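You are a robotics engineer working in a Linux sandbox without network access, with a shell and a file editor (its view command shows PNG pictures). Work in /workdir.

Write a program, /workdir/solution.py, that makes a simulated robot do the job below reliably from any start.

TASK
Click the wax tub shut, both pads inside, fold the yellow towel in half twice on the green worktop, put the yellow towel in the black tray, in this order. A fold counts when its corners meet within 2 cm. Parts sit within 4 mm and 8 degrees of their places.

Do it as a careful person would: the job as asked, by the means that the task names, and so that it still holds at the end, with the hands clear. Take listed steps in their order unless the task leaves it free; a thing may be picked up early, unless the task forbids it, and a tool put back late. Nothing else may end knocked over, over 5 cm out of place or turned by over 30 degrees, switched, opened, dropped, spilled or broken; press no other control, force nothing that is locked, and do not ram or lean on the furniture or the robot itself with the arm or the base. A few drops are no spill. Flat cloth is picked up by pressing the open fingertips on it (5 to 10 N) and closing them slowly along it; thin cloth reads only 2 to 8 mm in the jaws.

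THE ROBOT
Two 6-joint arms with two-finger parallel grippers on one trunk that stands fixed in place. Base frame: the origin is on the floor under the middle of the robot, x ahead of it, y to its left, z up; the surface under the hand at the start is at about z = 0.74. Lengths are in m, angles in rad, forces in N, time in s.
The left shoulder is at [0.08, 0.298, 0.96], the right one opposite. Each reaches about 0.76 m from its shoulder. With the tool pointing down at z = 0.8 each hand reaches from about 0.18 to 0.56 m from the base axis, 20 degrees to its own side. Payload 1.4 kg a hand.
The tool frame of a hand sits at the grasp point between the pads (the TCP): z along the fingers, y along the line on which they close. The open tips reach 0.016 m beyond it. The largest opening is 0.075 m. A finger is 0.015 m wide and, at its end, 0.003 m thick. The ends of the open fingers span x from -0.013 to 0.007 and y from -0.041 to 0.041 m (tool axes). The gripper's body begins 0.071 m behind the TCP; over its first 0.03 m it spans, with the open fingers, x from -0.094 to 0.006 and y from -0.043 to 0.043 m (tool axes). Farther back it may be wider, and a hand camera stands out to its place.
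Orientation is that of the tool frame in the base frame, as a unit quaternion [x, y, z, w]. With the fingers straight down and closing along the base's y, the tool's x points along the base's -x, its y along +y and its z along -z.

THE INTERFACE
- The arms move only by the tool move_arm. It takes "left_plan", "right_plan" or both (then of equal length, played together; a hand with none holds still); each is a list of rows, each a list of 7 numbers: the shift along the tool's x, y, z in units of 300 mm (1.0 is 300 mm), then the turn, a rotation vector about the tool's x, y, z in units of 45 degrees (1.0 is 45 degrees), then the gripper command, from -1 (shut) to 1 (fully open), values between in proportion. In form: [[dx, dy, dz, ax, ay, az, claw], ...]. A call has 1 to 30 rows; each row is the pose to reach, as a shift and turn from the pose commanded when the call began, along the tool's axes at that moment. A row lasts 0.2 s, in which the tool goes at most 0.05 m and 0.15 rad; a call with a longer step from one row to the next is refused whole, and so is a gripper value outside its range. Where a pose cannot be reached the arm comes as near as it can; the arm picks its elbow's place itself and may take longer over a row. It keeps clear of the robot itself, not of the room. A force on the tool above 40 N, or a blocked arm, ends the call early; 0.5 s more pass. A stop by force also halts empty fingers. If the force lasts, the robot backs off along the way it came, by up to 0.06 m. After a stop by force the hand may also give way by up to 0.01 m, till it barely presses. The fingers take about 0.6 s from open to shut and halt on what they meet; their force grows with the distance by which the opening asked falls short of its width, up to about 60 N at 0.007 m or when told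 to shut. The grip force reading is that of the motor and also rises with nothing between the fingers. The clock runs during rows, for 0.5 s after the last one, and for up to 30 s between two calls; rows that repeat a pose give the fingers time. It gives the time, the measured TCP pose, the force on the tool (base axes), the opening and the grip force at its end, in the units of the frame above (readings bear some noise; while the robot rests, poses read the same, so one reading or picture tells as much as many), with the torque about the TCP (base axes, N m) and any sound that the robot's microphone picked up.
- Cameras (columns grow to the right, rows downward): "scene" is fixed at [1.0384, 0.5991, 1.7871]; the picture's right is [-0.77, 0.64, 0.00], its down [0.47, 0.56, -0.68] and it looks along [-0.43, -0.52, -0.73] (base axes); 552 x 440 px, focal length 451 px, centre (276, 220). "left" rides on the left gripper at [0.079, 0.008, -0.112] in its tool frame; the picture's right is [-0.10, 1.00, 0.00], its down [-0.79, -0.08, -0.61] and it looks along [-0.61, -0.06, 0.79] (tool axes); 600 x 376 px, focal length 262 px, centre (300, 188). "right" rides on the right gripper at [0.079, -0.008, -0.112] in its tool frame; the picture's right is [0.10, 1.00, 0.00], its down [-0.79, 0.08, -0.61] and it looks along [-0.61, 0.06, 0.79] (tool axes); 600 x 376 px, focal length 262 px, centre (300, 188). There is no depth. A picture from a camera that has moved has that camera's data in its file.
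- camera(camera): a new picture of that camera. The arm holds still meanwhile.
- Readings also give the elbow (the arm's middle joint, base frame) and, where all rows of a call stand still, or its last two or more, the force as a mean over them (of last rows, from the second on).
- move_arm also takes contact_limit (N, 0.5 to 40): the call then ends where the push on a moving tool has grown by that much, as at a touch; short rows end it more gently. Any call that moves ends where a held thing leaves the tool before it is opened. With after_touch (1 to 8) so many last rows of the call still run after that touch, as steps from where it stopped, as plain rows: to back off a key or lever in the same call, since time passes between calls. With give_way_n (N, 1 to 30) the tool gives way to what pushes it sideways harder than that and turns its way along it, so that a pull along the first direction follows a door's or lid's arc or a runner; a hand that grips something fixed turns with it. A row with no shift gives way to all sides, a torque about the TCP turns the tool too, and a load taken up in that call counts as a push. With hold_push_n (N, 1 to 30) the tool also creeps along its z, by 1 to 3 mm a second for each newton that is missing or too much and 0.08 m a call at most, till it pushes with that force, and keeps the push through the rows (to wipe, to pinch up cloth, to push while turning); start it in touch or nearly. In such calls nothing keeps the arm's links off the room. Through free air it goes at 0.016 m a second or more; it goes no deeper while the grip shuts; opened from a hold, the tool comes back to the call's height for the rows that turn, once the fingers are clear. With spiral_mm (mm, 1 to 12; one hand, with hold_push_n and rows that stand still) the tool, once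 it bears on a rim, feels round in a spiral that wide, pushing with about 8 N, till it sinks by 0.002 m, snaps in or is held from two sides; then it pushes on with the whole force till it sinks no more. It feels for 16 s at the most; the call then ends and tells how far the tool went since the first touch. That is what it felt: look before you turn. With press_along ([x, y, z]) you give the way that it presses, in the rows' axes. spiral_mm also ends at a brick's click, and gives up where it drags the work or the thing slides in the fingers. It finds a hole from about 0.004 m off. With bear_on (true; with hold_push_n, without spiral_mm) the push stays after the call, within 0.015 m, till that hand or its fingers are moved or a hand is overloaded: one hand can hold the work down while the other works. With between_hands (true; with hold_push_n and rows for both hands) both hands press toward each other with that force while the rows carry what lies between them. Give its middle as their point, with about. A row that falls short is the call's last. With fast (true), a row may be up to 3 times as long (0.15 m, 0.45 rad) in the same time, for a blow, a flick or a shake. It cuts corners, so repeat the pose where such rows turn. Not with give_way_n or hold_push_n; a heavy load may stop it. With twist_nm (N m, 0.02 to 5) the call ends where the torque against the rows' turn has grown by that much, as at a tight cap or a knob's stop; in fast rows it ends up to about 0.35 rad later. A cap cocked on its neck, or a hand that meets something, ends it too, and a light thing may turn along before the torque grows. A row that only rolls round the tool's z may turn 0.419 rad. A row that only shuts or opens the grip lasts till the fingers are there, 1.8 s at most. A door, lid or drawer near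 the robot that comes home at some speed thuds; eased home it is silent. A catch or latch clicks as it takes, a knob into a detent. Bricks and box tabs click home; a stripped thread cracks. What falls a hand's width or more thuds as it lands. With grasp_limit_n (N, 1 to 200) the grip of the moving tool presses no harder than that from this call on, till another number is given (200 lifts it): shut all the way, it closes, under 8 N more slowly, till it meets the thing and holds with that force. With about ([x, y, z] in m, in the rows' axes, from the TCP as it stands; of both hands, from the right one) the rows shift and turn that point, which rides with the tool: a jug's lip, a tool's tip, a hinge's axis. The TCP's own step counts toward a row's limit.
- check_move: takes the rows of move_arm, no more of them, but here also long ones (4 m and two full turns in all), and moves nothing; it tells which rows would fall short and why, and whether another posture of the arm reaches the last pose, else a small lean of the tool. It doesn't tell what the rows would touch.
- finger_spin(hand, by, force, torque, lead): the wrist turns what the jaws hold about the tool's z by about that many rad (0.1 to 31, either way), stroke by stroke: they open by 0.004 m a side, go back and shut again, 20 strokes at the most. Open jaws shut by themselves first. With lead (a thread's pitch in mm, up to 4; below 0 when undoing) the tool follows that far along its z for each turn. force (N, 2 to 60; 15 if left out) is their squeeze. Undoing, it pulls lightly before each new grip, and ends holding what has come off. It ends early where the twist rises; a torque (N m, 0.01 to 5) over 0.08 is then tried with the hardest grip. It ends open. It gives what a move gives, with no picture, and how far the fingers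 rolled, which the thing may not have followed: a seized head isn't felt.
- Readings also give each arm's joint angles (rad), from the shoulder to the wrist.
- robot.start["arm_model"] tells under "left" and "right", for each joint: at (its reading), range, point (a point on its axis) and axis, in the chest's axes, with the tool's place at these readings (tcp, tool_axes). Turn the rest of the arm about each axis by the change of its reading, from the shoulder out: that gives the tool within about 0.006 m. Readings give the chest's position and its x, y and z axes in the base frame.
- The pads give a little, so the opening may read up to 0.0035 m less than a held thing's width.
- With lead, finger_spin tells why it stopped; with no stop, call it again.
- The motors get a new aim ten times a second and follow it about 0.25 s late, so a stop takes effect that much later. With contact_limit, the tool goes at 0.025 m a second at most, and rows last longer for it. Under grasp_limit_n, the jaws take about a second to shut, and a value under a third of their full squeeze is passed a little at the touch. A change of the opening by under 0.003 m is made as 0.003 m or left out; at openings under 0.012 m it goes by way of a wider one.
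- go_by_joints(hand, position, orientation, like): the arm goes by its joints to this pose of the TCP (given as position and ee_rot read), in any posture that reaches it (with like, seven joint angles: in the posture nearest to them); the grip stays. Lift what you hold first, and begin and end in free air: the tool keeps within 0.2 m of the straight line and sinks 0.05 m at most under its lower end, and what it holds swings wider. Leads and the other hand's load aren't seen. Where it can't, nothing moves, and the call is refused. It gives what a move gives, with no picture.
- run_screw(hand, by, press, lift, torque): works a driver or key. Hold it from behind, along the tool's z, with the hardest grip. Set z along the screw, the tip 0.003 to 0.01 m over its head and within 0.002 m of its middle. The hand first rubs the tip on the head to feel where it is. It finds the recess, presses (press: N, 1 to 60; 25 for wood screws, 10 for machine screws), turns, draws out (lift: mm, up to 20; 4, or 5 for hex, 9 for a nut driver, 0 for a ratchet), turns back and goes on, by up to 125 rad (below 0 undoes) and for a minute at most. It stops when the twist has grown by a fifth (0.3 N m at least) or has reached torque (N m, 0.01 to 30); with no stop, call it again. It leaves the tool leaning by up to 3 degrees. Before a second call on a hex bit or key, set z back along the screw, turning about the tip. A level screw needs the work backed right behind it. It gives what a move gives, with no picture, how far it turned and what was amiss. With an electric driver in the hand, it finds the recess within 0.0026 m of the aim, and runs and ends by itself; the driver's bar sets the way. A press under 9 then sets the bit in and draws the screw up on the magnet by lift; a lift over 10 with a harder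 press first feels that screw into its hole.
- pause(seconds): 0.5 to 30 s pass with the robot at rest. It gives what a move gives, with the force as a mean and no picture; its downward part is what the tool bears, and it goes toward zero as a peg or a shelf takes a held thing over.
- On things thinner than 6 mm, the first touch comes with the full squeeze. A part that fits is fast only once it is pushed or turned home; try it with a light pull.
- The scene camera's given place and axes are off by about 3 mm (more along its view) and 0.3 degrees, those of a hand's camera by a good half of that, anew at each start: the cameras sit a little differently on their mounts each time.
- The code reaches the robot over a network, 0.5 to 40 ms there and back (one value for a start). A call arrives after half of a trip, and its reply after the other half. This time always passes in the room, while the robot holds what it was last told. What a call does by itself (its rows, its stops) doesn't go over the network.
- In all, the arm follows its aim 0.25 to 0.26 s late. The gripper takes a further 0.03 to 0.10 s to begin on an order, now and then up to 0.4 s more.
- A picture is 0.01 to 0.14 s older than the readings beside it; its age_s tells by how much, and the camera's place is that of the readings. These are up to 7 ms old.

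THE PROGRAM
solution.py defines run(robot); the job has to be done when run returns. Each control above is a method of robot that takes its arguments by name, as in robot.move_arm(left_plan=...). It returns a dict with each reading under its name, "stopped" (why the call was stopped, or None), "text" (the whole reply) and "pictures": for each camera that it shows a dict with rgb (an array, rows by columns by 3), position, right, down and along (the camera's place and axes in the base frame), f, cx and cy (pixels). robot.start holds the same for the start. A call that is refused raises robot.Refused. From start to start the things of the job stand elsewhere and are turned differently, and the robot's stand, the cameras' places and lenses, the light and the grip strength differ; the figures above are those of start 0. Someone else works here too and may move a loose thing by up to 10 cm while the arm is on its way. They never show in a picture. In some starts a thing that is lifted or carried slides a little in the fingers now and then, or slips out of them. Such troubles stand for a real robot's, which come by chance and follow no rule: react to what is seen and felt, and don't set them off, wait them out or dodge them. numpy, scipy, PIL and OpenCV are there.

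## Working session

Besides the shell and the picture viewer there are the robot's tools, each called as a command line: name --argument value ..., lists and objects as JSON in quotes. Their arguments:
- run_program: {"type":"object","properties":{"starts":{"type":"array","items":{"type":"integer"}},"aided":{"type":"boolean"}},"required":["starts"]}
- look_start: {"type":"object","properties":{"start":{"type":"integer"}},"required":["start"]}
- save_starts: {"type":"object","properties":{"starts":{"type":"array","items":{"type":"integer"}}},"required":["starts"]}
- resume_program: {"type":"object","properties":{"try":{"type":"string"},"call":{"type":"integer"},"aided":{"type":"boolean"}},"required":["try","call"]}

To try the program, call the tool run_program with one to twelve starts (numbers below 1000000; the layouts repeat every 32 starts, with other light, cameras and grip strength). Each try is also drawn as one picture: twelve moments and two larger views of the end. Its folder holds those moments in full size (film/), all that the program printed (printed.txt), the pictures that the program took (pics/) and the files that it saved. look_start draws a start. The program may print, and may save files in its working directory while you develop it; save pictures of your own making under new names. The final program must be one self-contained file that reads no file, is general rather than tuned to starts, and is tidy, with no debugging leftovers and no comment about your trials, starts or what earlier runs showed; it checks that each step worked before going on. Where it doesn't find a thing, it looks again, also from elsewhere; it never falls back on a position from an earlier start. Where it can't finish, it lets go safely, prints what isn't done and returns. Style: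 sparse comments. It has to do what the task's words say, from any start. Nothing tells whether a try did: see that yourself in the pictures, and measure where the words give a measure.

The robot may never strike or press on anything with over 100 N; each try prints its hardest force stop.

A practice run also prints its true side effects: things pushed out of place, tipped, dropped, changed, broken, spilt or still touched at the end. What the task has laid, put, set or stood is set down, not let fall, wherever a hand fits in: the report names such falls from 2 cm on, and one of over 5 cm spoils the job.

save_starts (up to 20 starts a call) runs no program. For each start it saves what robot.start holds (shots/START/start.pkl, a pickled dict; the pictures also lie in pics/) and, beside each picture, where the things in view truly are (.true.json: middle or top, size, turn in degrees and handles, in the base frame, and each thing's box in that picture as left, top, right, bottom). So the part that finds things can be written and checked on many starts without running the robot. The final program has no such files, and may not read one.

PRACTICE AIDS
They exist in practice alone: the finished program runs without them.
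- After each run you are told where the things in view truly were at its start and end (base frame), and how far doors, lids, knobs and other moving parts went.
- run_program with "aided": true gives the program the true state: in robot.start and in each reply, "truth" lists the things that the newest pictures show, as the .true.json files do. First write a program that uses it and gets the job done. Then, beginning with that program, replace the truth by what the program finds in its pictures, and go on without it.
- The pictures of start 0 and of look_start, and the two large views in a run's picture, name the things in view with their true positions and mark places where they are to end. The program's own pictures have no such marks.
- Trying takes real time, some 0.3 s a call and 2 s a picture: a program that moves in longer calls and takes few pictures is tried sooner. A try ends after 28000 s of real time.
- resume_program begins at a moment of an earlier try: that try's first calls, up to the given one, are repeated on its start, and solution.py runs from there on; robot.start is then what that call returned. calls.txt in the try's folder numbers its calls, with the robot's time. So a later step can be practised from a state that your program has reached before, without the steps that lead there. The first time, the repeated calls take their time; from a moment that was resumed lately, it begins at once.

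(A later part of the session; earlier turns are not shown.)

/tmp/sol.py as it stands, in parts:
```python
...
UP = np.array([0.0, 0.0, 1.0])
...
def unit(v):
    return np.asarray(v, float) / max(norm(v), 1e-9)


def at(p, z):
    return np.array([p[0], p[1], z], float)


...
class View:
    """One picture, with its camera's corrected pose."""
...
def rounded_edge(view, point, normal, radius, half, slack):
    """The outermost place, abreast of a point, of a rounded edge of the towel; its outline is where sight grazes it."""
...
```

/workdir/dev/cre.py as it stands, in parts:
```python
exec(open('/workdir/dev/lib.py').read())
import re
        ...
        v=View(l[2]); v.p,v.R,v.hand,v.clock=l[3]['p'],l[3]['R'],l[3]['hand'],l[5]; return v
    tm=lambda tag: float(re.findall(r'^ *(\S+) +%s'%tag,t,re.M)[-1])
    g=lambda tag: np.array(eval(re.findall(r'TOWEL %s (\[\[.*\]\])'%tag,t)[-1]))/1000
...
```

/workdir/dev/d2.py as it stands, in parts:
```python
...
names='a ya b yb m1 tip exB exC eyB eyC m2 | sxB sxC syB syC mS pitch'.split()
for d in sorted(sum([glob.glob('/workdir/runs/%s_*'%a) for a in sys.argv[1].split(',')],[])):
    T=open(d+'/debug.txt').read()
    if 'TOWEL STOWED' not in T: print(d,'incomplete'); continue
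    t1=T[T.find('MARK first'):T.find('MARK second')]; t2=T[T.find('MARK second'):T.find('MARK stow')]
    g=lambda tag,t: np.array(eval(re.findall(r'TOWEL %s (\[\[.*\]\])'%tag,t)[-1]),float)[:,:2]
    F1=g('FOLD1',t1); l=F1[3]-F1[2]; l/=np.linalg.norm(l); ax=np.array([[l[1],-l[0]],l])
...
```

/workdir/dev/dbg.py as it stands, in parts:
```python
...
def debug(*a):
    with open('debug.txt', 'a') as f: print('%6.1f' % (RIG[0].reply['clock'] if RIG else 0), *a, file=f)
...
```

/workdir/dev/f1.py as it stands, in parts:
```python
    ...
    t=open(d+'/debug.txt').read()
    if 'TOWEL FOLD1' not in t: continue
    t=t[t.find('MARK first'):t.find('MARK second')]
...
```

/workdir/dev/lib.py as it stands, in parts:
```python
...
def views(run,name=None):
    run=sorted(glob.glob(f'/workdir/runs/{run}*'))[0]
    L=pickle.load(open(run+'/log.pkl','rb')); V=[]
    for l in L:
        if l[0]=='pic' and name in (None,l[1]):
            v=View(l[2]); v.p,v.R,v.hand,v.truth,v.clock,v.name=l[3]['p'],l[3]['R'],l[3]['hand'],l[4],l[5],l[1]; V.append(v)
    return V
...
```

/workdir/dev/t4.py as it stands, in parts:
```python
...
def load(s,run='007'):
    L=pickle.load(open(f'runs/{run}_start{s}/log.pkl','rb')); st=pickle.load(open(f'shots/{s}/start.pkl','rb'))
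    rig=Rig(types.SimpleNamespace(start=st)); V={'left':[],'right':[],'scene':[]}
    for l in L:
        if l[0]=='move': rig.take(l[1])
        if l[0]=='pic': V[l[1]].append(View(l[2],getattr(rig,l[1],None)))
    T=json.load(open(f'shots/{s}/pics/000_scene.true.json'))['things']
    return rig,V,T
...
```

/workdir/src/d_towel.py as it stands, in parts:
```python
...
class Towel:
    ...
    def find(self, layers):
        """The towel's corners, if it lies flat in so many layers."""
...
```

View /workdir/dev/v.png

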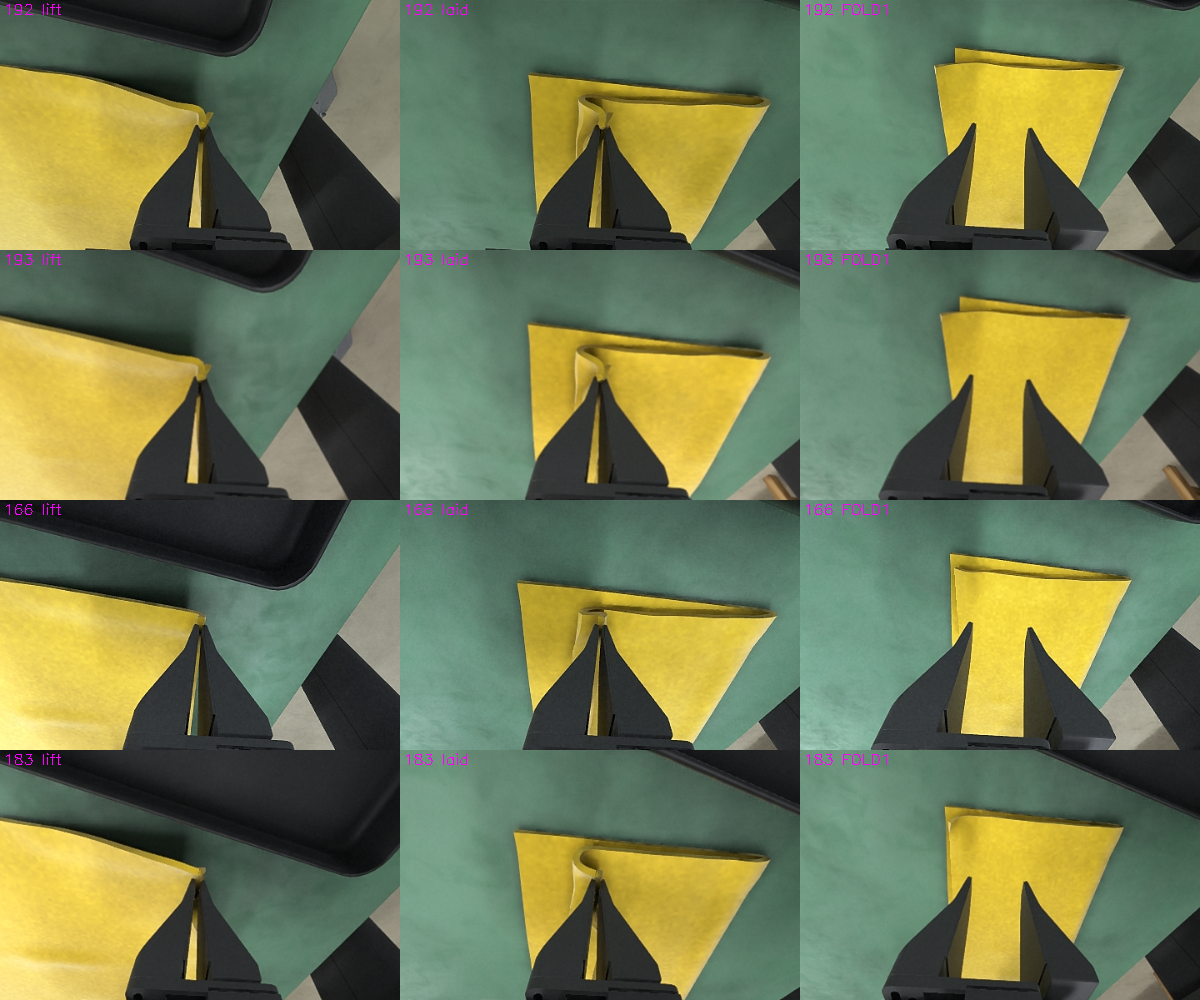

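```bash
cd /workdir && python3 - <<'EOF'
import pickle
L=pickle.load(open('/workdir/runs/071_start183/log.pkl','rb')); last=None
for l in L:
    if l[0]=='pic':
        T=[t for t in l[4] or [] if t['name']=='black tray' and 'centre' in t]
        if T and l[5]>60: print(round(l[5],1),l[1][0],T[0]['centre'][:2],end='; ')
EOF
echo; cat > dev/comb.py <<'EOF'
exec(open('/workdir/dev/lib.py').read())
import re
num=lambda s: np.array(s.split(),float)/1000
out=[]
for d in sorted(sum([glob.glob('/workdir/runs/%s_*'%a) for a in sys.argv[1].split(',')],[])):
    t=open(d+'/debug.txt').read(); t=t[t.find('MARK first'):t.find('MARK second')]
    if 'TOWEL FOLD1' not in t: continue
    L=[l for l in pickle.load(open(d+'/log.pkl','rb')) if l[0]=='pic']
    def mk(name,tt):
        l=min([l for l in L if l[1]==name],key=lambda l:abs(l[5]-tt))
        v=View(l[2]); v.p,v.R,v.hand,v.clock=l[3]['p'],l[3]['R'],l[3]['hand'],l[5]; return v
    tm=lambda tag: float(re.findall(r'^ *(\S+) +%s'%tag,t,re.M)[-1])
    g=lambda tag: np.array(eval(re.findall(r'TOWEL %s (\[\[.*\]\])'%tag,t)[-1]))/1000
    A,B,C,D=g('FOLD1'); A0,B0,_,_=g('laid'); left=unit(at(D-C,0)); ahead=np.cross(left,UP)
    o=[]
    for name,c,s,top,top0 in (('left',D,-1,A,A0),('right',C,1,B,B0)):
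        f=[]
        for tag in ('laid','FOLD1'):
            x=rounded_edge(mk(name,tm(tag+r' \|')),c+left*s*.06-ahead*.177,-ahead,.007,.05,.04); f.append(np.nan if x is None else (x-c)@ahead)
        tip=num(re.findall(r'laid \|.*?%s tip \[(.*?)\]'%name[0],t)[-1])
        o+=[(top-c)@ahead,f[0]+.177,f[1]-f[0],(top0-tip)@left*-s,tip[2]-.74,(top-c)[2]]
    out.append(np.array(o)*1000)
    if d.split('/')[-1]>'060': print(d.split('/')[-1][9:],' '.join('%4.0f'%x for x in out[-1]))
out=np.array(out); print('      a fold move  out   tz   zA    b fold move  out   tz   zB'); print('   ',' '.join('%4.0f'%x for x in np.nanmean(out,0))); print('   ',' '.join('%4.1f'%x for x in np.nanstd(out,0)))
k=np.isfinite(out).all(1); print(np.corrcoef(out[k].T)[[0,2,6,8]].round(2).tolist())
EOF
python3 dev/comb.py 046,058,059,060,071
```

```text
62.0 s [0.41, -0.35]; 62.0 s [0.41, -0.35]; 62.0 s [0.41, -0.35]; 65.3 r [0.41, -0.35]; 66.6 r [0.41, -0.35]; 78.0 r [0.41, -0.35]; 81.2 s [0.41, -0.35]; 81.2 s [0.41, -0.35]; 84.5 r [0.41, -0.35]; 90.5 r [0.41, -0.35]; 94.3 r [0.41, -0.35]; 94.3 s [0.41, -0.35]; 97.3 s [0.41, -0.35]; 97.3 s [0.41, -0.35]; 100.6 r [0.41, -0.35]; 102.0 r [0.41, -0.35]; 113.0 r [0.41, -0.35]; 114.6 s [0.41, -0.35]; 118.9 r [0.415, -0.397]; 118.9 s [0.415, -0.397]; 120.6 r [0.415, -0.397]; 124.7 r [0.415, -0.397]; 124.7 s [0.415, -0.397]; 126.2 s [0.415, -0.397]; 126.2 s [0.415, -0.397]; 
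166   -1   -4   -1   16   21    7    1   -1   -0    7   20   17
172   -2    1   -3   14   20   11    9   -3    1   12   19   12
173    2    0    0    9   22    5    6    2   -0   12   20    9
175   -3    0   -0   10   20    6    5    5   -2    9   20   13
179    0    3    0   15   21    7   -3    1   -1   14   19   15
182   -3    2   -4   14   21   13    0    3   -2   10   19    8
183   -3    1   -3    6   21    7   -0    4   -5   13   19   12
184   -3    1   -2   13   21    9   -3    3   -3   15   19   12
185   -5    2   -2   14   19   14   -1    2   -1   14   17   11
186   -1    4   -3   16   20    8   -2    3   -3   13   18   15
187    1  -10    7   20   21   11   -1   -0   -1   13   20    8
188   -3    1   -1    7   20    6   10    1    2    2   18   18
166   -3   -4   -1   10   20    8   -6   -2   -1    8   20    5
172   -7   -1   -3    5   19    8    4   -3   -1   13   18    8
175   -2   -0   -0   13   19    6   11    4    0    7   17    6
179    0    3    0   14   22   12   -3    2   -1   14   19   12
183   -5   -3   -1   10   20    7   -6    5   -4   11   17   14
186   -1    4   -3   16   21    8    6    2    0   12   18   13
189   -3    3   -2    9   21    8   10    1    3   15   20   12
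190   -6    1   -2   13   18   13   10   -1    0    9   19   12
191   -2    1   -2    8   19    7    3    3   -2   -2   19    7
192   -1   -1   -1    9   22    6   18    5    1   11   22   13
193   -3   -4   -0    9   22    6   17    5    1   12   20   11
194   -4   -2   -3   13   23   11    1    0   -4   12   20    7
      a fold move  out   tz   zA    b fold move  out   tz   zB
      -3   -0   -1   11   21    8    4    1   -1   10   19   11
     2.1  2.5  1.7  3.7  2.3  2.7  5.8  2.5  1.6  4.2  1.3  2.8
[[1.0, 0.19, 0.32, 0.36, 0.27, -0.08, 0.1, 0.23, 0.01, 0.17, 0.11, 0.01], [0.32, -0.51, 1.0, 0.12, 0.13, -0.11, 0.01, 0.01, 0.21, 0.02, 0.09, 0.02], [0.1, 0.02, 0.01, -0.13, 0.13, -0.32, 1.0, 0.19, 0.69, -0.21, 0.09, 0.01], [0.01, -0.04, 0.21, -0.08, 0.04, -0.23, 0.69, -0.23, 1.0, -0.28, 0.11, 0.07]]
```

```bash
cd /workdir; wc -l src/*.py; cat src/d_towel.py
```

```text
  322 src/a_core.py
  395 src/b_vision.py
  314 src/c_tub.py
  318 src/d_towel.py
   27 src/e_survey.py
   22 src/f_main.py
   18 src/g_final.py
 1416 total


class Hold:
    """A hand's hold on an edge of the cloth; inward leads from that edge across the cloth."""

    def __init__(self, arm, edge, inward, yaw, bite, tilt=0.0):
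        self.arm, self.edge, self.inward, self.yaw = arm, edge, inward, yaw
        self.opening, self.tilt, self.pitch = bite + 0.006, tilt, 0.0
        self.grip, self.target, self.radius = None, None, None

    def facing(self, tilt):
        return rot(np.cross(way(self.yaw), UP) * self.pitch) @ facing(self.yaw, tilt, heading(self.inward))

    def pose(self, p):
        toward = heading(self.inward) if self.inward[0] > 0.7 else self.arm.bearing(p)
        return p, self.arm.leaning(p, self.facing(self.tilt), toward)

    def suit(self, places):
        """Leans the hand forward, for the whole of the hold, till it gets to these places at their tilts."""
        for self.pitch in np.radians(np.arange(0, 25, 4)):
            if all(self.arm.bend(p, self.facing(tilt)) > 0.8 for p, tilt in places):
                break

    def over(self, height):
        """The pose with the outer fingertip so high above the worktop, just outside the edge."""
        jaws = self.inward * np.cos(self.tilt) + UP * np.sin(self.tilt)
        return self.pose(at(self.edge - self.inward * 0.006, TABLE + height) + jaws * self.opening / 2)

    def arc(self, half, degrees):
        """A pose on the arc round the place where the fold is to lie."""
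        angle = np.radians(degrees)
        hinge = at(self.target - self.inward * half, TABLE)
        return self.pose(hinge + self.radius * (self.inward * np.cos(angle) + UP * np.sin(angle)))


class Towel:
    """Both hands fold the near edge onto the far one; the right folds the strip and draws it into the tray."""

    def __init__(self, rig):
        self.rig = rig
        self.size = None
        self.holds = []

    def find(self, layers):
        """The towel's corners, if it lies flat in so many layers."""
        def corners_in(view):
            corners = towel_corners(view, TABLE + 0.004 * layers)
            if corners is None:
                return None
            sides = np.linalg.norm(corners - np.roll(corners, -1, 0), axis=1)
            size = sides[1:].mean() if layers == 1 else self.size
            expected = size / np.array([1 + (layers > 2), 1 + (layers > 1)] * 2)
            debug('find', mm(corners[:, :2]).tolist(), mm(sides - expected))
            tw(self.rig)
            if size > 0.2 and np.all(np.abs(sides - expected - 0.004 * layers) < 0.032 + 0.002 * layers):
                self.size = size
                return corners

        return self.rig.seek(corners_in, "towel, flat and square,")

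    def approach(self, holds, locate):
        """Comes down over the edges; locate(hold, view) tells where a hand's edge really is."""
        rig = self.rig
        for height in (0.08, 0.045, 0.045, 0.045):
            rig.move({h.arm: [h.over(height)] for h in holds}, opening=holds[0].opening, hold=2)
            shifts = []
            for hold in holds:
                edge = locate(hold, rig.look(hold.arm))
                debug('approach', hold.arm.name, mm(hold.edge), edge is not None and mm(edge))
                if edge is None or norm(edge[:2] - hold.edge[:2]) > 0.04:
                    raise Again("the towel isn't where it was seen")
                shifts.append(norm(edge[:2] - hold.edge[:2]))
                hold.edge = edge
            if height < 0.05 and max(shifts) < 0.009:
                return
        raise Again("the towel's edge can't be made out")

    def pinch(self, holds, layers):
        """Sets one finger on the cloth and the other on the worktop beside it, presses, shuts them slowly and lifts."""
        rig, arms, height = self.rig, [hold.arm for hold in holds], 0.016 + 0.004 * layers
        rig.move({h.arm: [h.over(height)] for h in holds}, step=0.012)
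        rig.settle({h.arm: h.over(height)[0] for h in holds}, across=0.0015, height=0.005)
        rig.move({h.arm: [h.over(-0.002)] for h in holds}, step=0.005)
        if any(arm.p[2] > TABLE + 0.025 for arm in arms):
            raise Again("a finger has landed on something")
        self.holds = holds
        for hold in holds:
            hold.grip = hold.arm.p
        for _ in range(4):
            rig.play({arm: [(rig.bearing_on(arm, -7 * UP), arm.opening)] * 2 for arm in arms})
            show(rig, 'pressed', arms)
            # The jaws take no step under 3 mm without opening first.
            plans, steps = {}, min(16 if holds[0].tilt else 8, int(min(arm.opening for arm in arms) / 0.0033))
            for hold, arm in zip(holds, arms):
                # A tilted hand has to sink as it shuts, to keep its outer finger down.
                sink = np.linalg.pinv(arm.fk(arm.q)[2]) @ np.r_[-UP * np.sin(hold.tilt) * arm.opening / 2, 0, 0, 0]
                plans[arm] = [(arm.sent + sink * t, arm.opening * (1 - t)) for t in np.arange(1, steps + 1) / steps]
            if not rig.play(plans, grasp_limit_n=200) or any(arm.width < 0.012 for arm in arms):
                break
            for arm in arms:
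                arm.opening = arm.width
        rig.grip(arms, 0.0, rows=1)
        show(rig, 'shut', arms)
        self.carry({arm: [(at(arm.p, TABLE + 0.04), arm.R)] for arm in arms}, step=0.012)
        shots(rig, 'lift', arms, False)
        if any(arm.width < 0.0026 * layers - 0.0008 + 0.0006 * (layers == 2) for arm in arms):
            raise Again("the jaws hold too few layers")

    def carry(self, paths, step=0.02, hold=1):
        """Moves with the cloth in hand."""
        for _ in range(3):
            stop = self.rig.move(paths, step=step, hold=hold)
            if any(arm.width < 0.0012 for arm in paths):
                raise Again("the towel has slipped")
            if not stop:
                return
            paths = {arm: path[-1:] for arm, path in paths.items()}
        raise Again("the hand is held up")

    def let_go(self):
        """Lowers what the hands hold, opens them and lifts them clear."""
        rig, holds, self.holds = self.rig, self.holds, []
        if holds:
            rig.move({h.arm: [h.pose(at(h.arm.p, TABLE + 0.02))] for h in holds}, step=0.012, contact_limit=12)
            rig.grip([h.arm for h in holds], holds[0].opening, rows=2)
            rig.move({h.arm: [h.pose(at(h.arm.p, TABLE + 0.1))] for h in holds})

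    def corner(self, arm, guess, normals):
        """A corner that lies on the worktop and its edges' normals, as the scene camera or else the hand sees them."""
        for camera in (None, arm):
            found = find_corner(self.rig.look(camera).towel_border(guess[2]), guess, normals, 0.12, 0.05)
            debug('corner', 'hand' if camera else 'scene', arm.name, found and mm(found[0]))
            if found:
                return found
        raise Again("a far corner can't be seen")

    def overhang(self, hold, layers):
        """How far the held edge would lie beyond the opposite one, reckoned from where the fold is; None if that is hidden."""
        probe = hold.target + way(hold.yaw) * 0.04
        for camera in (hold.arm, None):
            view, half = self.rig.look(camera), 0.07 if camera or layers > 1 else 0.15
            far = rounded_edge(view, probe, hold.inward, 0.0025 * layers, half, 0.02)
            fold = rounded_edge(view, probe - hold.inward * self.size / 2, -hold.inward, 0.01 * layers - 0.003, half, 0.04)
            if far is not None and fold is not None:
                debug('overhang', hold.arm.name, [round(1000 * (self.size - 2 * (far - fold) @ hold.inward)), 'h' if camera else 's'], 'radius', mm(hold.radius))
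                return self.size - 2 * (far - fold) @ hold.inward
        return None

    def lay(self, holds, layers, low, high):
        """Lays the held edge on the opposite one, and lays it anew till its overhang is between low and high."""
        half, angles, aim = self.size / 2, (90, 65, 42, 22, 7 + 2 * layers), 0.7 * low + 0.3 * high
        for tries_left in range(5, -1, -1):
            self.carry({h.arm: [h.arc(half, angle) for angle in angles] for h in holds})
            overs = [self.overhang(hold, layers) for hold in holds]
            show(self.rig, 'laid', [h.arm for h in holds])
            tw(self.rig, 'laid')
            if not tries_left or all(over is None or low < over <= high for over in overs):
                return
            # A fold rolls on when it is pulled, but goes back only when it is lifted.
            too_far = any(over and over > high for over in overs)
            back = (25, 45, 75, 100, 65) if too_far else (25,)
            self.carry({h.arm: [h.arc(half, angle) for angle in back] for h in holds}, step=0.025, hold=0)
            for hold, over in zip(holds, overs):
                if over and over > high:
                    hold.radius -= np.clip(0.45 * (over - aim), 0.006, 0.016)
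                elif over and over <= low:
                    hold.radius += np.clip(0.7 * (aim - over), 0.005, 0.016)
            angles, low = angles[-3:], min(low, -0.003)

    def first_fold(self):
        rig, inset = self.rig, 0.015
        tray = rig.seek(find_tray, "tray")
        corners = self.find(1)
        scene, half = rig.look(), self.size / 2
        ahead, left = towel_axes(corners)
        holds = [Hold(arm, corner - left * arm.side * inset, ahead, heading(-left * arm.side), 0.03)
                 for arm, corner in zip(rig.arms, corners)]

        def near_corner(hold, view):
            side = left * hold.arm.side
            found = find_corner(view.towel_border(), hold.edge + side * inset, [-ahead, side], 0.1)
            return found and found[0] - side * inset

        self.approach(holds, near_corner)
        self.pinch(holds, 1)
        # The far edge is drawn within reach, as far as leaves the fold on the worktop and room beside tray and tub.
        far = max(0.49, worktop_edge(scene) + 0.028 + half * (1 + abs(left[0])))
        middle, apart = (holds[0].edge + holds[1].edge) / 2, (holds[0].grip - holds[1].grip) @ left + 0.004
        miss = ((holds[0].grip + holds[1].grip) / 2 - middle) @ left
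        middle = middle + ahead * (max(far - 0.25, 0.228 + half * abs(left[0])) - middle[0])
        shifts = [max(0.052 - beside(tray, middle + ahead * 0.17 - left * half), 0.0)]
        shifts += [(foot - middle) @ left - half - 0.05 for foot in find_round(scene, "tub")]
        debug('shifts', mm(shifts))
        middle = middle + left * np.clip(min(shifts), -0.02, 0.04)
        self.carry({h.arm: [h.pose(at(middle + left * h.arm.side * apart / 2, TABLE + 0.17))] for h in holds})
        for hold in holds:
            hold.target, hold.radius = at(hold.arm.p + ahead * 0.25, CLOTH), 0.139 + 0.006 * hold.arm.side
        self.carry({h.arm: [h.arc(half, 90)] for h in holds})
        ends = [self.corner(h.arm, h.target + left * h.arm.side * inset, [ahead, left * h.arm.side])[0] for h in holds]
        tw(rig, 'far')
        left = unit(ends[0] - ends[1])
        # The top layer's right corner is to fall a little short: inside the second fold it gains on the outer one.
        slack = np.clip(self.size - norm(corners[0] - corners[1]), 0, 0.016)
        middle = (ends[0] + ends[1]) / 2 + left * (0.012 - 0.45 * slack + miss)
        for hold in holds:
            hold.target = middle + left * hold.arm.side * apart / 2
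            hold.inward, hold.yaw = np.cross(left, UP), heading(-left * hold.arm.side)
        self.lay(holds, 1, -0.006, 0.015)
        self.holds = []
        rig.grip(rig.arms, 0.035, rows=2)
        # The open fingers comb the rolled-up edge flat.
        rig.move({h.arm: [h.pose(at(h.arm.p + h.inward * 0.045, TABLE + 0.027))] for h in holds}, step=0.012)
        rig.move({h.arm: [h.pose(at(h.arm.p - h.inward * 0.04, TABLE + 0.1))] for h in holds})
        shots(rig, 'FOLD1', None, False)

    def take_side(self, hold, back, layers, tray):
        """Takes hold of the right edge, so far back from its far corner."""
        rig, left, ahead = self.rig, hold.inward, way(hold.yaw)
        room = beside(tray, hold.edge)
        debug('room', mm(room))
        if room < 0.028:
            p, R = hold.pose(at(hold.edge + left * 0.08, TABLE + 0.0025 * layers - 0.005))
            rig.slide(hold.arm, p, R, left * (0.045 - min(room, 0.028)), 0.05)
            raise Again("the towel lies too close to the tray")

        def locate(hold, view):
            top = TABLE + 0.0055 * layers
            rim = edge_line(view.towel_border(top), at(hold.edge + ahead * back + left * 0.08, top), ahead)
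            edge = edge_line(view.towel_border(TABLE + 0.003 * layers), hold.edge, -left, 0.05)
            return edge and edge[0] + ahead * ((rim[0] - edge[0]) @ ahead - back if rim else 0)

        self.approach([hold], locate)
        self.pinch([hold], layers)

    def second_fold(self):
        rig, arm, half = self.rig, self.rig.right, self.size / 2
        tray, back = rig.seek(find_tray, "tray"), half / 2 - 0.007
        corners = self.find(2)
        ahead, left = towel_axes(corners)
        hold = Hold(arm, corners[2] - ahead * back, left, heading(ahead), 0.048, 0.13)
        crease = rounded_edge(rig.look(), corners[1] + left * 0.05, -ahead, 0.007, 0.045, 0.025)
        # The left edge is drawn within reach, as far as leaves the fold clear of the tray.
        target = corners[3] - ahead * back - left * 0.02
        while norm((target - arm.base)[:2]) > 0.42 and beside(tray, target) > half + 0.075:
            target = target - left * 0.005
        top, lean = at(target - left * 0.255, TABLE + 0.16), -0.2
        hold.suit([(hold.edge, hold.tilt), (top, 0), (top + left * 0.09, 0), (target - left * 0.04 + UP * 0.02, lean)])
        debug('pitch', np.degrees(hold.pitch))
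        self.take_side(hold, back, 2, tray)
        if crease is not None:
            # The two layers' edges needn't be flush; the crease tells where they end on average.
            back += np.clip(half - (hold.grip - crease) @ ahead - back, -0.012, 0.012) / 2
        debug('back', mm(back))
        hold.tilt, hold.target, hold.radius = 0.0, target, 0.138
        rise = at(max(hold.edge, top, key=lambda p: p @ left), TABLE + 0.12)
        self.carry({arm: [hold.pose(rise), hold.pose(top), hold.arc(half, 100)]})
        corner, normals = self.corner(arm, at(target + ahead * back, TABLE + 0.008), [left, ahead])
        tw(rig, 'far')
        left = unit(left + normals[0])
        ahead = np.cross(left, UP)
        far = rounded_edge(rig.look(), corner - left * 0.05, ahead, 0.003, 0.045, 0.025)
        back += 0.003 if far is None else (corner - far) @ ahead - 0.001
        debug('back', mm(back))
        hold.target, hold.inward, hold.yaw, hold.tilt = corner - ahead * back, left, heading(ahead), lean
        self.lay([hold], 2, 0.001, 0.022)
        debug('lean', np.degrees(np.arcsin(arm.R[:, 2] @ hold.inward)))
        self.holds = []
        rig.grip([arm], 0.055, rows=2)
        rig.move({arm: [hold.pose(arm.p + left * 0.01 + UP * 0.03), hold.pose(at(arm.p - left * 0.02, TABLE + 0.12))]}, step=0.015)
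        shots(rig, 'FOLD2', [arm], True)

    def stow(self):
        """Takes the stack by its fold; the free edges trail over the tray's rim, so that none of them turns under."""
        rig, arm, nearer = self.rig, self.rig.right, 0.028
        tray = rig.seek(find_tray, "tray")
        corners = self.find(4)
        ahead, left = towel_axes(corners)
        hold = Hold(arm, (corners[1] + corners[2]) / 2 - ahead * nearer, left, heading(ahead), 0.058, 0.26)

        def way_in(middle, turn):
            return [middle - way(turn) * 0.022 + way(turn + np.pi / 2) * across + UP * height for across, height in
                    ((0.125, 0.063), (0.05, 0.066), (-0.01, 0.066), (-0.033, 0.055), (-0.046, 0.035))]

        hold.suit([(p, hold.tilt) for p in [hold.edge] + way_in(*tray)])
        self.take_side(hold, self.size / 4 + nearer, 4, tray)
        self.carry({arm: [hold.pose(at(hold.edge + left * 0.01, TABLE + 0.062))]}, step=0.012)
        for part in (slice(0, 3), slice(3, 5)):
            view = rig.look()
            if not shows_tray(view, tray):
                tray = find_tray(view) or tray
            hold.yaw, hold.inward = tray[1], way(tray[1] + np.pi / 2)
            self.carry({arm: [hold.pose(p) for p in way_in(*tray)[part]]}, step=0.015)
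            shots(rig, 'mid' if part.start else 'over', [arm], False)
        self.holds = []
        rig.grip([arm], 0.04, rows=4)
        rig.move({arm: [hold.pose(at(arm.p, TABLE + 0.14))]}, step=0.015)
        shots(rig, 'STOWED', [arm], True)
        if not self.is_stowed():
            raise Trouble("the towel doesn't lie inside the tray")

    def is_stowed(self):
        rig = self.rig
        middle, turn = rig.seek(find_tray, "tray")
        view = rig.look()
        v, u = np.nonzero(view.towel_mask())
        places = (view.place(np.c_[u, v], TABLE + 0.025) - middle) @ np.array([way(turn), way(turn + np.pi / 2)]).T
        debug('stowed', len(places) and mm(np.percentile(places, [1, 99], axis=0)).tolist())
        return len(places) > 300 and np.mean(np.abs(places).max(1) < TRAY / 2) > 0.97

    def do(self, step):
        for tries_left in (3, 2, 1, 0):
            try:
                return step()
            except Again as again:
                debug('AGAIN', again)
                self.let_go()
                if not tries_left:
                    raise Trouble(again) from again
```

```bash
cd /workdir; cat src/a_core.py; cat src/e_survey.py; cat src/g_final.py; cat src/f_main.py
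```

```text
"""Put two wax pads in their tub, click its lid shut, fold the towel twice and lay it in the tray."""
from contextlib import suppress
from itertools import product

import cv2
import numpy as np
from scipy.optimize import least_squares
from scipy.spatial.transform import Rotation

TABLE = 0.74
CLOTH = TABLE + 0.004
UP = np.array([0.0, 0.0, 1.0])
OPEN = 0.075
TIP = np.array([0.002, 0.0, 0.016])
JOINTS = [0, 1, 3, 4, 5, 6]
# Per joint: the lag that friction causes, the play in the gears (rad) and the stiffness (N m / rad).
LAG = np.array([0.006, 0.022, 0.015, 0.011, 0.007, 0.009])
PLAY = np.array([0.0033, 0.0017, 0.0004, 0.0008, 0.0016, 0.0019])
STIFF = np.array([80.0, 80.0, 80.0, 40.0, 10.0, 10.0])
CARRY = TABLE + 0.105
RIM = 0.064
TRAY, TRAY_RIM = 0.26, 0.04
GRIP_HEIGHT = {"pad": 0.007, "lid": 0.0045}
SQUEEZE = {"pad": 25, "lid": 45}
# Round things as cylinders: radius, bottom, top.
SHAPES = {
    "pad": [(0.0225, 0.001, 0.016)],
    "lid": [(0.030, 0.0, 0.015)],
    "tub": [(0.027, 0.0, 0.064), (0.029, 0.049, 0.051)],
    "mouth": [(0.0247, RIM, RIM)],
}
KINDS = ("pad", "lid", "tub")


class Trouble(Exception):
    """The job can't be finished."""


    """A step failed and is worth another try."""


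def rot(v):
    return Rotation.from_rotvec(v).as_matrix()


def rotvec(R):
    return Rotation.from_matrix(R).as_rotvec()


def norm(v):
    return float(np.linalg.norm(v))


def unit(v):
    return np.asarray(v, float) / max(norm(v), 1e-9)


def at(p, z):
    return np.array([p[0], p[1], z], float)


def heading(v):
    return float(np.arctan2(v[1], v[0]))


def way(angle):
    return np.array([np.cos(angle), np.sin(angle), 0.0])


def facing(yaw, tilt=0.0, toward=None):
    """Fingers down, the camera looking along yaw; the fingers lean by tilt toward a heading."""
    lean = np.cross(way(yaw if toward is None else toward), UP)
    return rot(lean * tilt) @ rot(UP * yaw) @ np.diag([-1.0, 1.0, -1.0])


class Arm:
    """Kinematics of one arm; offsets and shift take the motors' readings to the hand's true pose."""

    def __init__(self, name, start):
        model = start["arm_model"][name]
        chest = np.array(start["chest position"])
        self.name = name
        self.side = 1 if name == "left" else -1
        self.zero = np.array(model["at"])[JOINTS]
        self.low, self.high = np.array(model["range"])[JOINTS].T
        self.low[2] = 0.38
        self.points = np.array(model["point"])[JOINTS] + chest
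        self.axes = np.array([unit(model["axis"][j]) for j in JOINTS])
        self.tcp = np.array(model["tcp"]) + chest
        self.frame = Rotation.from_matrix(np.array(model["tool_axes"]).T).as_matrix()
        self.base = at(self.points[0], 0)
        self.offsets, self.shift = np.zeros(6), np.zeros(3)
        self.opening = OPEN
        self.q = self.zero
        self.update(start)
        self.sent = self.motor

    def update(self, reply):
        q = np.array(reply[self.name + "_joint angles"])[JOINTS]
        p, _, J = self.chain(q)
        self.motor = q + np.linalg.pinv(J[:3]) @ (reply[self.name + "_position"] - p)
        self.q = np.clip(self.q, self.motor - PLAY, self.motor + PLAY)
        self.width = reply[self.name + "_grip_width"]
        self.force = np.array(reply.get(self.name + "_mean force", reply[self.name + "_contact_force"]))

    @property
    def p(self):
        return self.fk(self.q)[0]

    @property
    def R(self):
        return self.fk(self.q)[1]

    def chain(self, q):
        """The TCP's pose as the robot reckons it, and its Jacobian."""
        R, t = np.eye(3), np.zeros(3)
        points, axes = np.zeros((6, 3)), np.zeros((6, 3))
        for i, turn in enumerate(rot(self.axes * (q - self.zero)[:, None])):
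            points[i], axes[i] = R @ self.points[i] + t, R @ self.axes[i]
            t = t + R @ (self.points[i] - turn @ self.points[i])
            R = R @ turn
        p = R @ self.tcp + t
        return p, R @ self.frame, np.vstack([np.cross(axes, p - points).T, axes.T])

    def fk(self, q):
        """The true pose of the point between the fingertips, and its Jacobian."""
        p, R, J = self.chain(q + self.offsets)
        J[:3] += np.cross(J[3:].T, R @ TIP).T
        return p + R @ TIP + self.shift, R, J

    def ik(self, p, R, q):
        weight = np.array([1, 1, 1, 0.3, 0.3, 0.3])
        for _ in range(40):
            now_p, now_R, J = self.fk(q)
            error = np.r_[p - now_p, rotvec(R @ now_R.T)] * weight
            if norm(error) < 2e-5:
                break
            J = J * weight[:, None]
            step = J.T @ np.linalg.solve(J @ J.T + 2e-5 * np.eye(6), error)
            q = np.clip(q + step * min(1, 0.3 / max(np.abs(step).max(), 1e-9)), self.low, self.high)
        return q, norm(error)

    def bend(self, p, R, margin=0.08):
        """The elbow's angle at a pose; 0 if the pose is out of reach."""
        q, error = self.ik(p, R, np.array([-self.bearing(p), 0.7, 1.4, 0.8, 1.57, 0.0]))
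        return q[2] * (error < 3e-4 and np.all(q > self.low + margin) and np.all(q < self.high - margin))

    def leaning(self, p, R, toward):
        """Leans an orientation toward a heading till the arm gets to p without stretching."""
        for tilt in np.radians(np.arange(0, 37, 4)):
            leant = rot(np.cross(way(toward), UP) * tilt) @ R
            if self.bend(p, leant) > 0.8:
                break
        return leant

    def lag(self, q):
        """How far each joint trails its command; the shoulder's friction grows with its load."""
        lag = LAG + PLAY
        lag[1] += 0.045 * (norm(self.chain(q)[0][:2] - self.base[:2]) - 0.4)
        return lag

    def bearing(self, p):
        return heading(np.asarray(p)[:2] - self.base[:2])


class Rig:
    """Moves the soft arms; commands lead each joint by its friction lag."""

    def __init__(self, robot):
        self.robot = robot
        self.left, self.right = Arm("left", robot.start), Arm("right", robot.start)
        self.arms = (self.left, self.right)
        self.scene_fix = np.zeros(6)
        self.reply = robot.start
        self.heard = ""

    def take(self, reply):
        self.reply = reply
        self.heard += reply["text"].lower()
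        for arm in self.arms:
            arm.update(reply)

    def play(self, plans, **options):
        """plans: for each arm, rows of (joint angles, opening). Returns why it stopped early, if it did."""
        rows = {arm: [(arm.sent, arm.opening)] for arm in plans}
        for i in range(len(next(iter(plans.values())))):
            now = {arm: np.clip(plan[i][0], arm.low + 0.01, arm.high - 0.01) for arm, plan in plans.items()}
            ends = [(arm.chain(rows[arm][-1][0]), arm.chain(q)) for arm, q in now.items()]
            parts = 1 + int(max(max(norm(a[0] - b[0]) / 0.045, norm(rotvec(a[1].T @ b[1])) / 0.14) for a, b in ends))
            for arm, q in now.items():
                rows[arm] += [(part, plans[arm][i][1]) for part in np.linspace(rows[arm][-1][0], q, parts + 1)[1:]]
        for first in range(1, len(next(iter(rows.values()))), 30):
            call = {}
            for arm in rows:
                p0, R0, _ = arm.chain(arm.sent)
                call[arm.name + "_plan"] = []
                for q, opening in rows[arm][first:first + 30]:
                    p, R, _ = arm.chain(q)
                    row = np.r_[R0.T @ (p - p0) / 0.3, rotvec(R0.T @ R) / (np.pi / 4), np.clip(2 * opening / OPEN - 1, -1, 1)]
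                    call[arm.name + "_plan"].append(row.tolist())
            self.take(self.robot.move_arm(**call, **options))
            stop = self.reply["stopped"] or ("out of reach" if "out of reach" in self.reply["text"] else None)
            for arm in rows:
                arm.sent, arm.opening = rows[arm][first:first + 30][-1]
            if stop:
                for arm in rows:
                    arm.sent, arm.opening = arm.motor, rows[arm][first][1]
                return stop
        return None

    def move(self, paths, step=0.03, hold=1, opening=None, **options):
        """paths: for each arm, the same number of (fingertip position, orientation) waypoints."""
        poses = {arm: [] for arm in paths}
        last = {arm: (arm.p, arm.R) for arm in paths}
        for i in range(len(next(iter(paths.values())))):
            turns = {arm: rotvec(last[arm][1].T @ paths[arm][i][1]) for arm in paths}
            parts = 1 + int(max(max(norm(paths[a][i][0] - last[a][0]) / step, norm(turns[a]) / min(0.13, 6 * step))
                                for a in paths))
            for arm in paths:
                p0, R0 = last[arm]
                for t in np.arange(1, parts + 1) / parts:
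                    poses[arm].append((p0 + (paths[arm][i][0] - p0) * t, R0 @ rot(turns[arm] * t)))
                last[arm] = paths[arm][i]
        plans = {}
        for arm in paths:
            q, reached, lead, plan = arm.q, arm.q, np.zeros(6), []
            for p, R in poses[arm]:
                q, error = arm.ik(p, R, q)
                if error > 0.02:
                    raise Again("a place is out of reach")
                moved = np.abs(q - reached) > 0.003
                lead = np.where(moved, np.sign(q - reached), lead)
                reached = np.where(moved, q, reached)
                plan.append((q + lead * arm.lag(q), arm.opening if opening is None else opening))
            plans[arm] = plan + plan[-1:] * hold
        return self.play(plans, **options)

    def creep(self, aims):
        """Eases the joints' commands over to these angles."""
        rows = 2 + int(max(np.max(np.abs(aim - arm.motor) - arm.lag(arm.q)) for arm, aim in aims.items()).clip(0) / 0.01)
        plans = {}
        for arm, aim in aims.items():
            taut = arm.motor + np.clip(aim - arm.motor, -0.7 * arm.lag(arm.q), 0.7 * arm.lag(arm.q))
            plans[arm] = [(q, arm.opening) for q in np.linspace(taut, aim, rows)]
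        return self.play(plans)

    def settle(self, goals, across=0.001, height=0.002, tries=6):
        """Creeps up on fingertip positions: the shoulder sets the height, the wrist the rest; the elbow is too jerky."""
        last = {arm: np.zeros(6) for arm in goals}
        for _ in range(tries):
            aims = {}
            for arm, goal in goals.items():
                p, _, J = arm.fk(arm.q)
                error, step = goal - p, np.zeros(6)
                if abs(error[2]) > height:
                    step[[1, 3, 4]] = np.linalg.lstsq(J[:3, [1, 3, 4]], error, rcond=0.02)[0]
                elif norm(error[:2]) > across:
                    step[3:5] = np.linalg.lstsq(J[:2, 3:5], error[:2], rcond=0.02)[0]
                step = np.clip(step, -0.08, 0.08) * (np.abs(step) > 0.002)
                if step.any():
                    fresh = arm.q + step + np.sign(step) * arm.lag(arm.q) * np.where(step * last[arm] < 0, 0.75, 0.9)
                    further = arm.sent + np.sign(step) * np.clip(np.abs(step), 0.0035, 0.012)
                    aims[arm] = np.where(step == 0, arm.motor, np.where(step * last[arm] > 0, further, fresh))
                last[arm] = step
            if not aims or self.creep(aims):
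                break

    def allows(self, arm, poses):
        """Whether the arm gets to these poses, one after another, clear of the robot itself."""
        if not all(arm.bend(p, R) for p, R in poses):
            return False
        if min(p[0] for p, _ in poses) > 0.3:
            return True
        p0, R0, _ = arm.chain(arm.sent)
        q, rows = arm.q, []
        for p, R in poses:
            q = arm.ik(p - [0.008, 0, 0], R, q)[0]
            p, R, _ = arm.chain(q)
            rows.append(np.r_[R0.T @ (p - p0) / 0.3, rotvec(R0.T @ R) / (np.pi / 4), 1].tolist())
        return "fall short" not in self.robot.check_move(**{arm.name + "_plan": rows})["text"]

    def bearing_on(self, arm, force):
        """Joint commands that make the fingertips push with this force where they stand."""
        give = arm.fk(arm.q)[2][:3].T @ force / STIFF
        return arm.motor + give + np.clip(give, -LAG, LAG)

    def grip(self, arms, opening, rows=3, **options):
        return self.play({arm: [(arm.motor, w) for w in np.linspace(arm.opening, opening, rows + 1)[1:]] + [(arm.motor, opening)]
                          for arm in arms}, **options)

    def park(self, arms, opening=None):
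        """Takes the hands up and aside, out of the scene camera's way."""
        paths = {}
        for arm in arms:
            above = at(arm.p, max(arm.p[2], TABLE + 0.12))
            aside = np.array([0.29, arm.side * 0.38, 0.93])
            if norm(arm.p - aside) > 0.03:
                paths[arm] = [(above, arm.leaning(above, arm.R, arm.bearing(above))), (aside, facing(0))]
        if paths:
            self.move(paths, step=0.04, opening=opening)

    def slide(self, arm, p, R, shift, opening):
        """Presses the fingertips on a thing and slides it along the worktop."""
        self.move({arm: [(p + shift / 2 + UP * 0.07, R), (p + UP * 0.03, R)]}, opening=opening)
        self.move({arm: [(p, R), (p + shift, R)]}, step=0.006)
        self.move({arm: [(p + shift + UP * 0.07, R)]})

    def look(self, arm=None):
        picture = self.robot.camera(camera=arm.name if arm else "scene")["pictures"]
        return View(picture[arm.name if arm else "scene"], arm, self.scene_fix)

    def seek(self, finder, name):
        """What finder makes of the scene camera's view or, failing that, of the hands' views from above."""
        for arm, y in ((None, 0), (None, 0), (self.right, -0.35), (self.right, -0.1), (self.left, 0.1)):
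            self.park(self.arms)
            if arm:
                self.move({arm: [(np.array([0.28, y, 0.98]), facing(0))]}, step=0.04, hold=2)
            found = finder(self.look(arm))
            if found is not None:
                return found
        raise Trouble(f"the {name} can't be found")


def survey(rig):
    """Views the worktop from several poses of each hand and calibrates the arms. Returns the views."""
    for _ in range(2):
        scene = rig.look()
        corners = towel_corners(scene)
        if corners is None:
            corners, scene = rig.seek(towel_corners, "towel"), rig.look()
        views = [scene] + [rig.look(arm) for arm in rig.arms]
        for ahead, aside, z, turn in ((0.02, 0.0, 0.97, 0.4), (0.1, 0.03, 0.9, 1.4), (0.0, 0.03, 0.87, -0.1)):
            goals = {}
            for arm, corner in zip(rig.arms, corners):
                p, R = at(corner + [ahead, arm.side * aside, 0], z), facing(-arm.side * turn)
                p[0] = max(p[0], 0.28)
                while not arm.bend(p, R) and p[0] > 0.28:
                    p = p + 0.02 * unit(at(arm.base - p, 0))
                goals[arm] = [(p, R)]
            rig.move(goals, step=0.04, hold=2, opening=0.0)
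            views += [rig.look(arm) for arm in rig.arms]
        counts = calibrate(rig, views, corners)
        debug('calibrated', counts, [np.degrees(a.offsets).round(1) for a in rig.arms])
        if min(counts) >= 6:
            rig.park([rig.right])
            return views
        rig.park(rig.arms)
    raise Trouble("the cameras don't agree on where things lie")


def run(robot):
    rig = Rig(robot)
    tub, towel = Tub(rig), Towel(rig)
    steps = [("shutting the tub on both pads", lambda: tub.close(survey(rig))),
             ("the first fold", lambda: towel.do(towel.first_fold)),
             ("the second fold", lambda: towel.do(towel.second_fold)),
             ("laying the towel in the tray", lambda: towel.do(towel.stow))]
    try:
        while steps:
            steps[0][1]()
            steps.pop(0)
    except (Trouble, Again, robot.Refused) as trouble:
        print(f"Not done: {', '.join(name for name, _ in steps)} ({trouble}).")
        for release in (tub.set_down if tub.carried else towel.let_go, lambda: rig.park(rig.arms, OPEN)):
            with suppress(Trouble, Again, robot.Refused):
                release()


def run(robot):
    robot = Counted(robot)
    rig = Rig(robot)
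    P.update(variant(robot))
    tub, towel = Tub(rig), Towel(rig)
    left = ["shutting the tub on both pads", "the first fold", "the second fold", "laying the towel in the tray"]
    try:
        views = survey(rig)
        if not P.get('notub'): tub.close(views)
        left.pop(0)
        for step in (towel.first_fold, towel.second_fold, towel.stow):
            mark(rig, step.__name__, size=towel.size)
            towel.do(step)
            left.pop(0)
    except (Trouble, Again, robot.Refused) as trouble:
        print(f"Not done: {', '.join(left)} ({trouble}).")
        for release in (tub.set_down if tub.carried else towel.let_go, lambda: rig.park(rig.arms, OPEN)):
            with suppress(Trouble, Again, robot.Refused):
                release()
    save()
```

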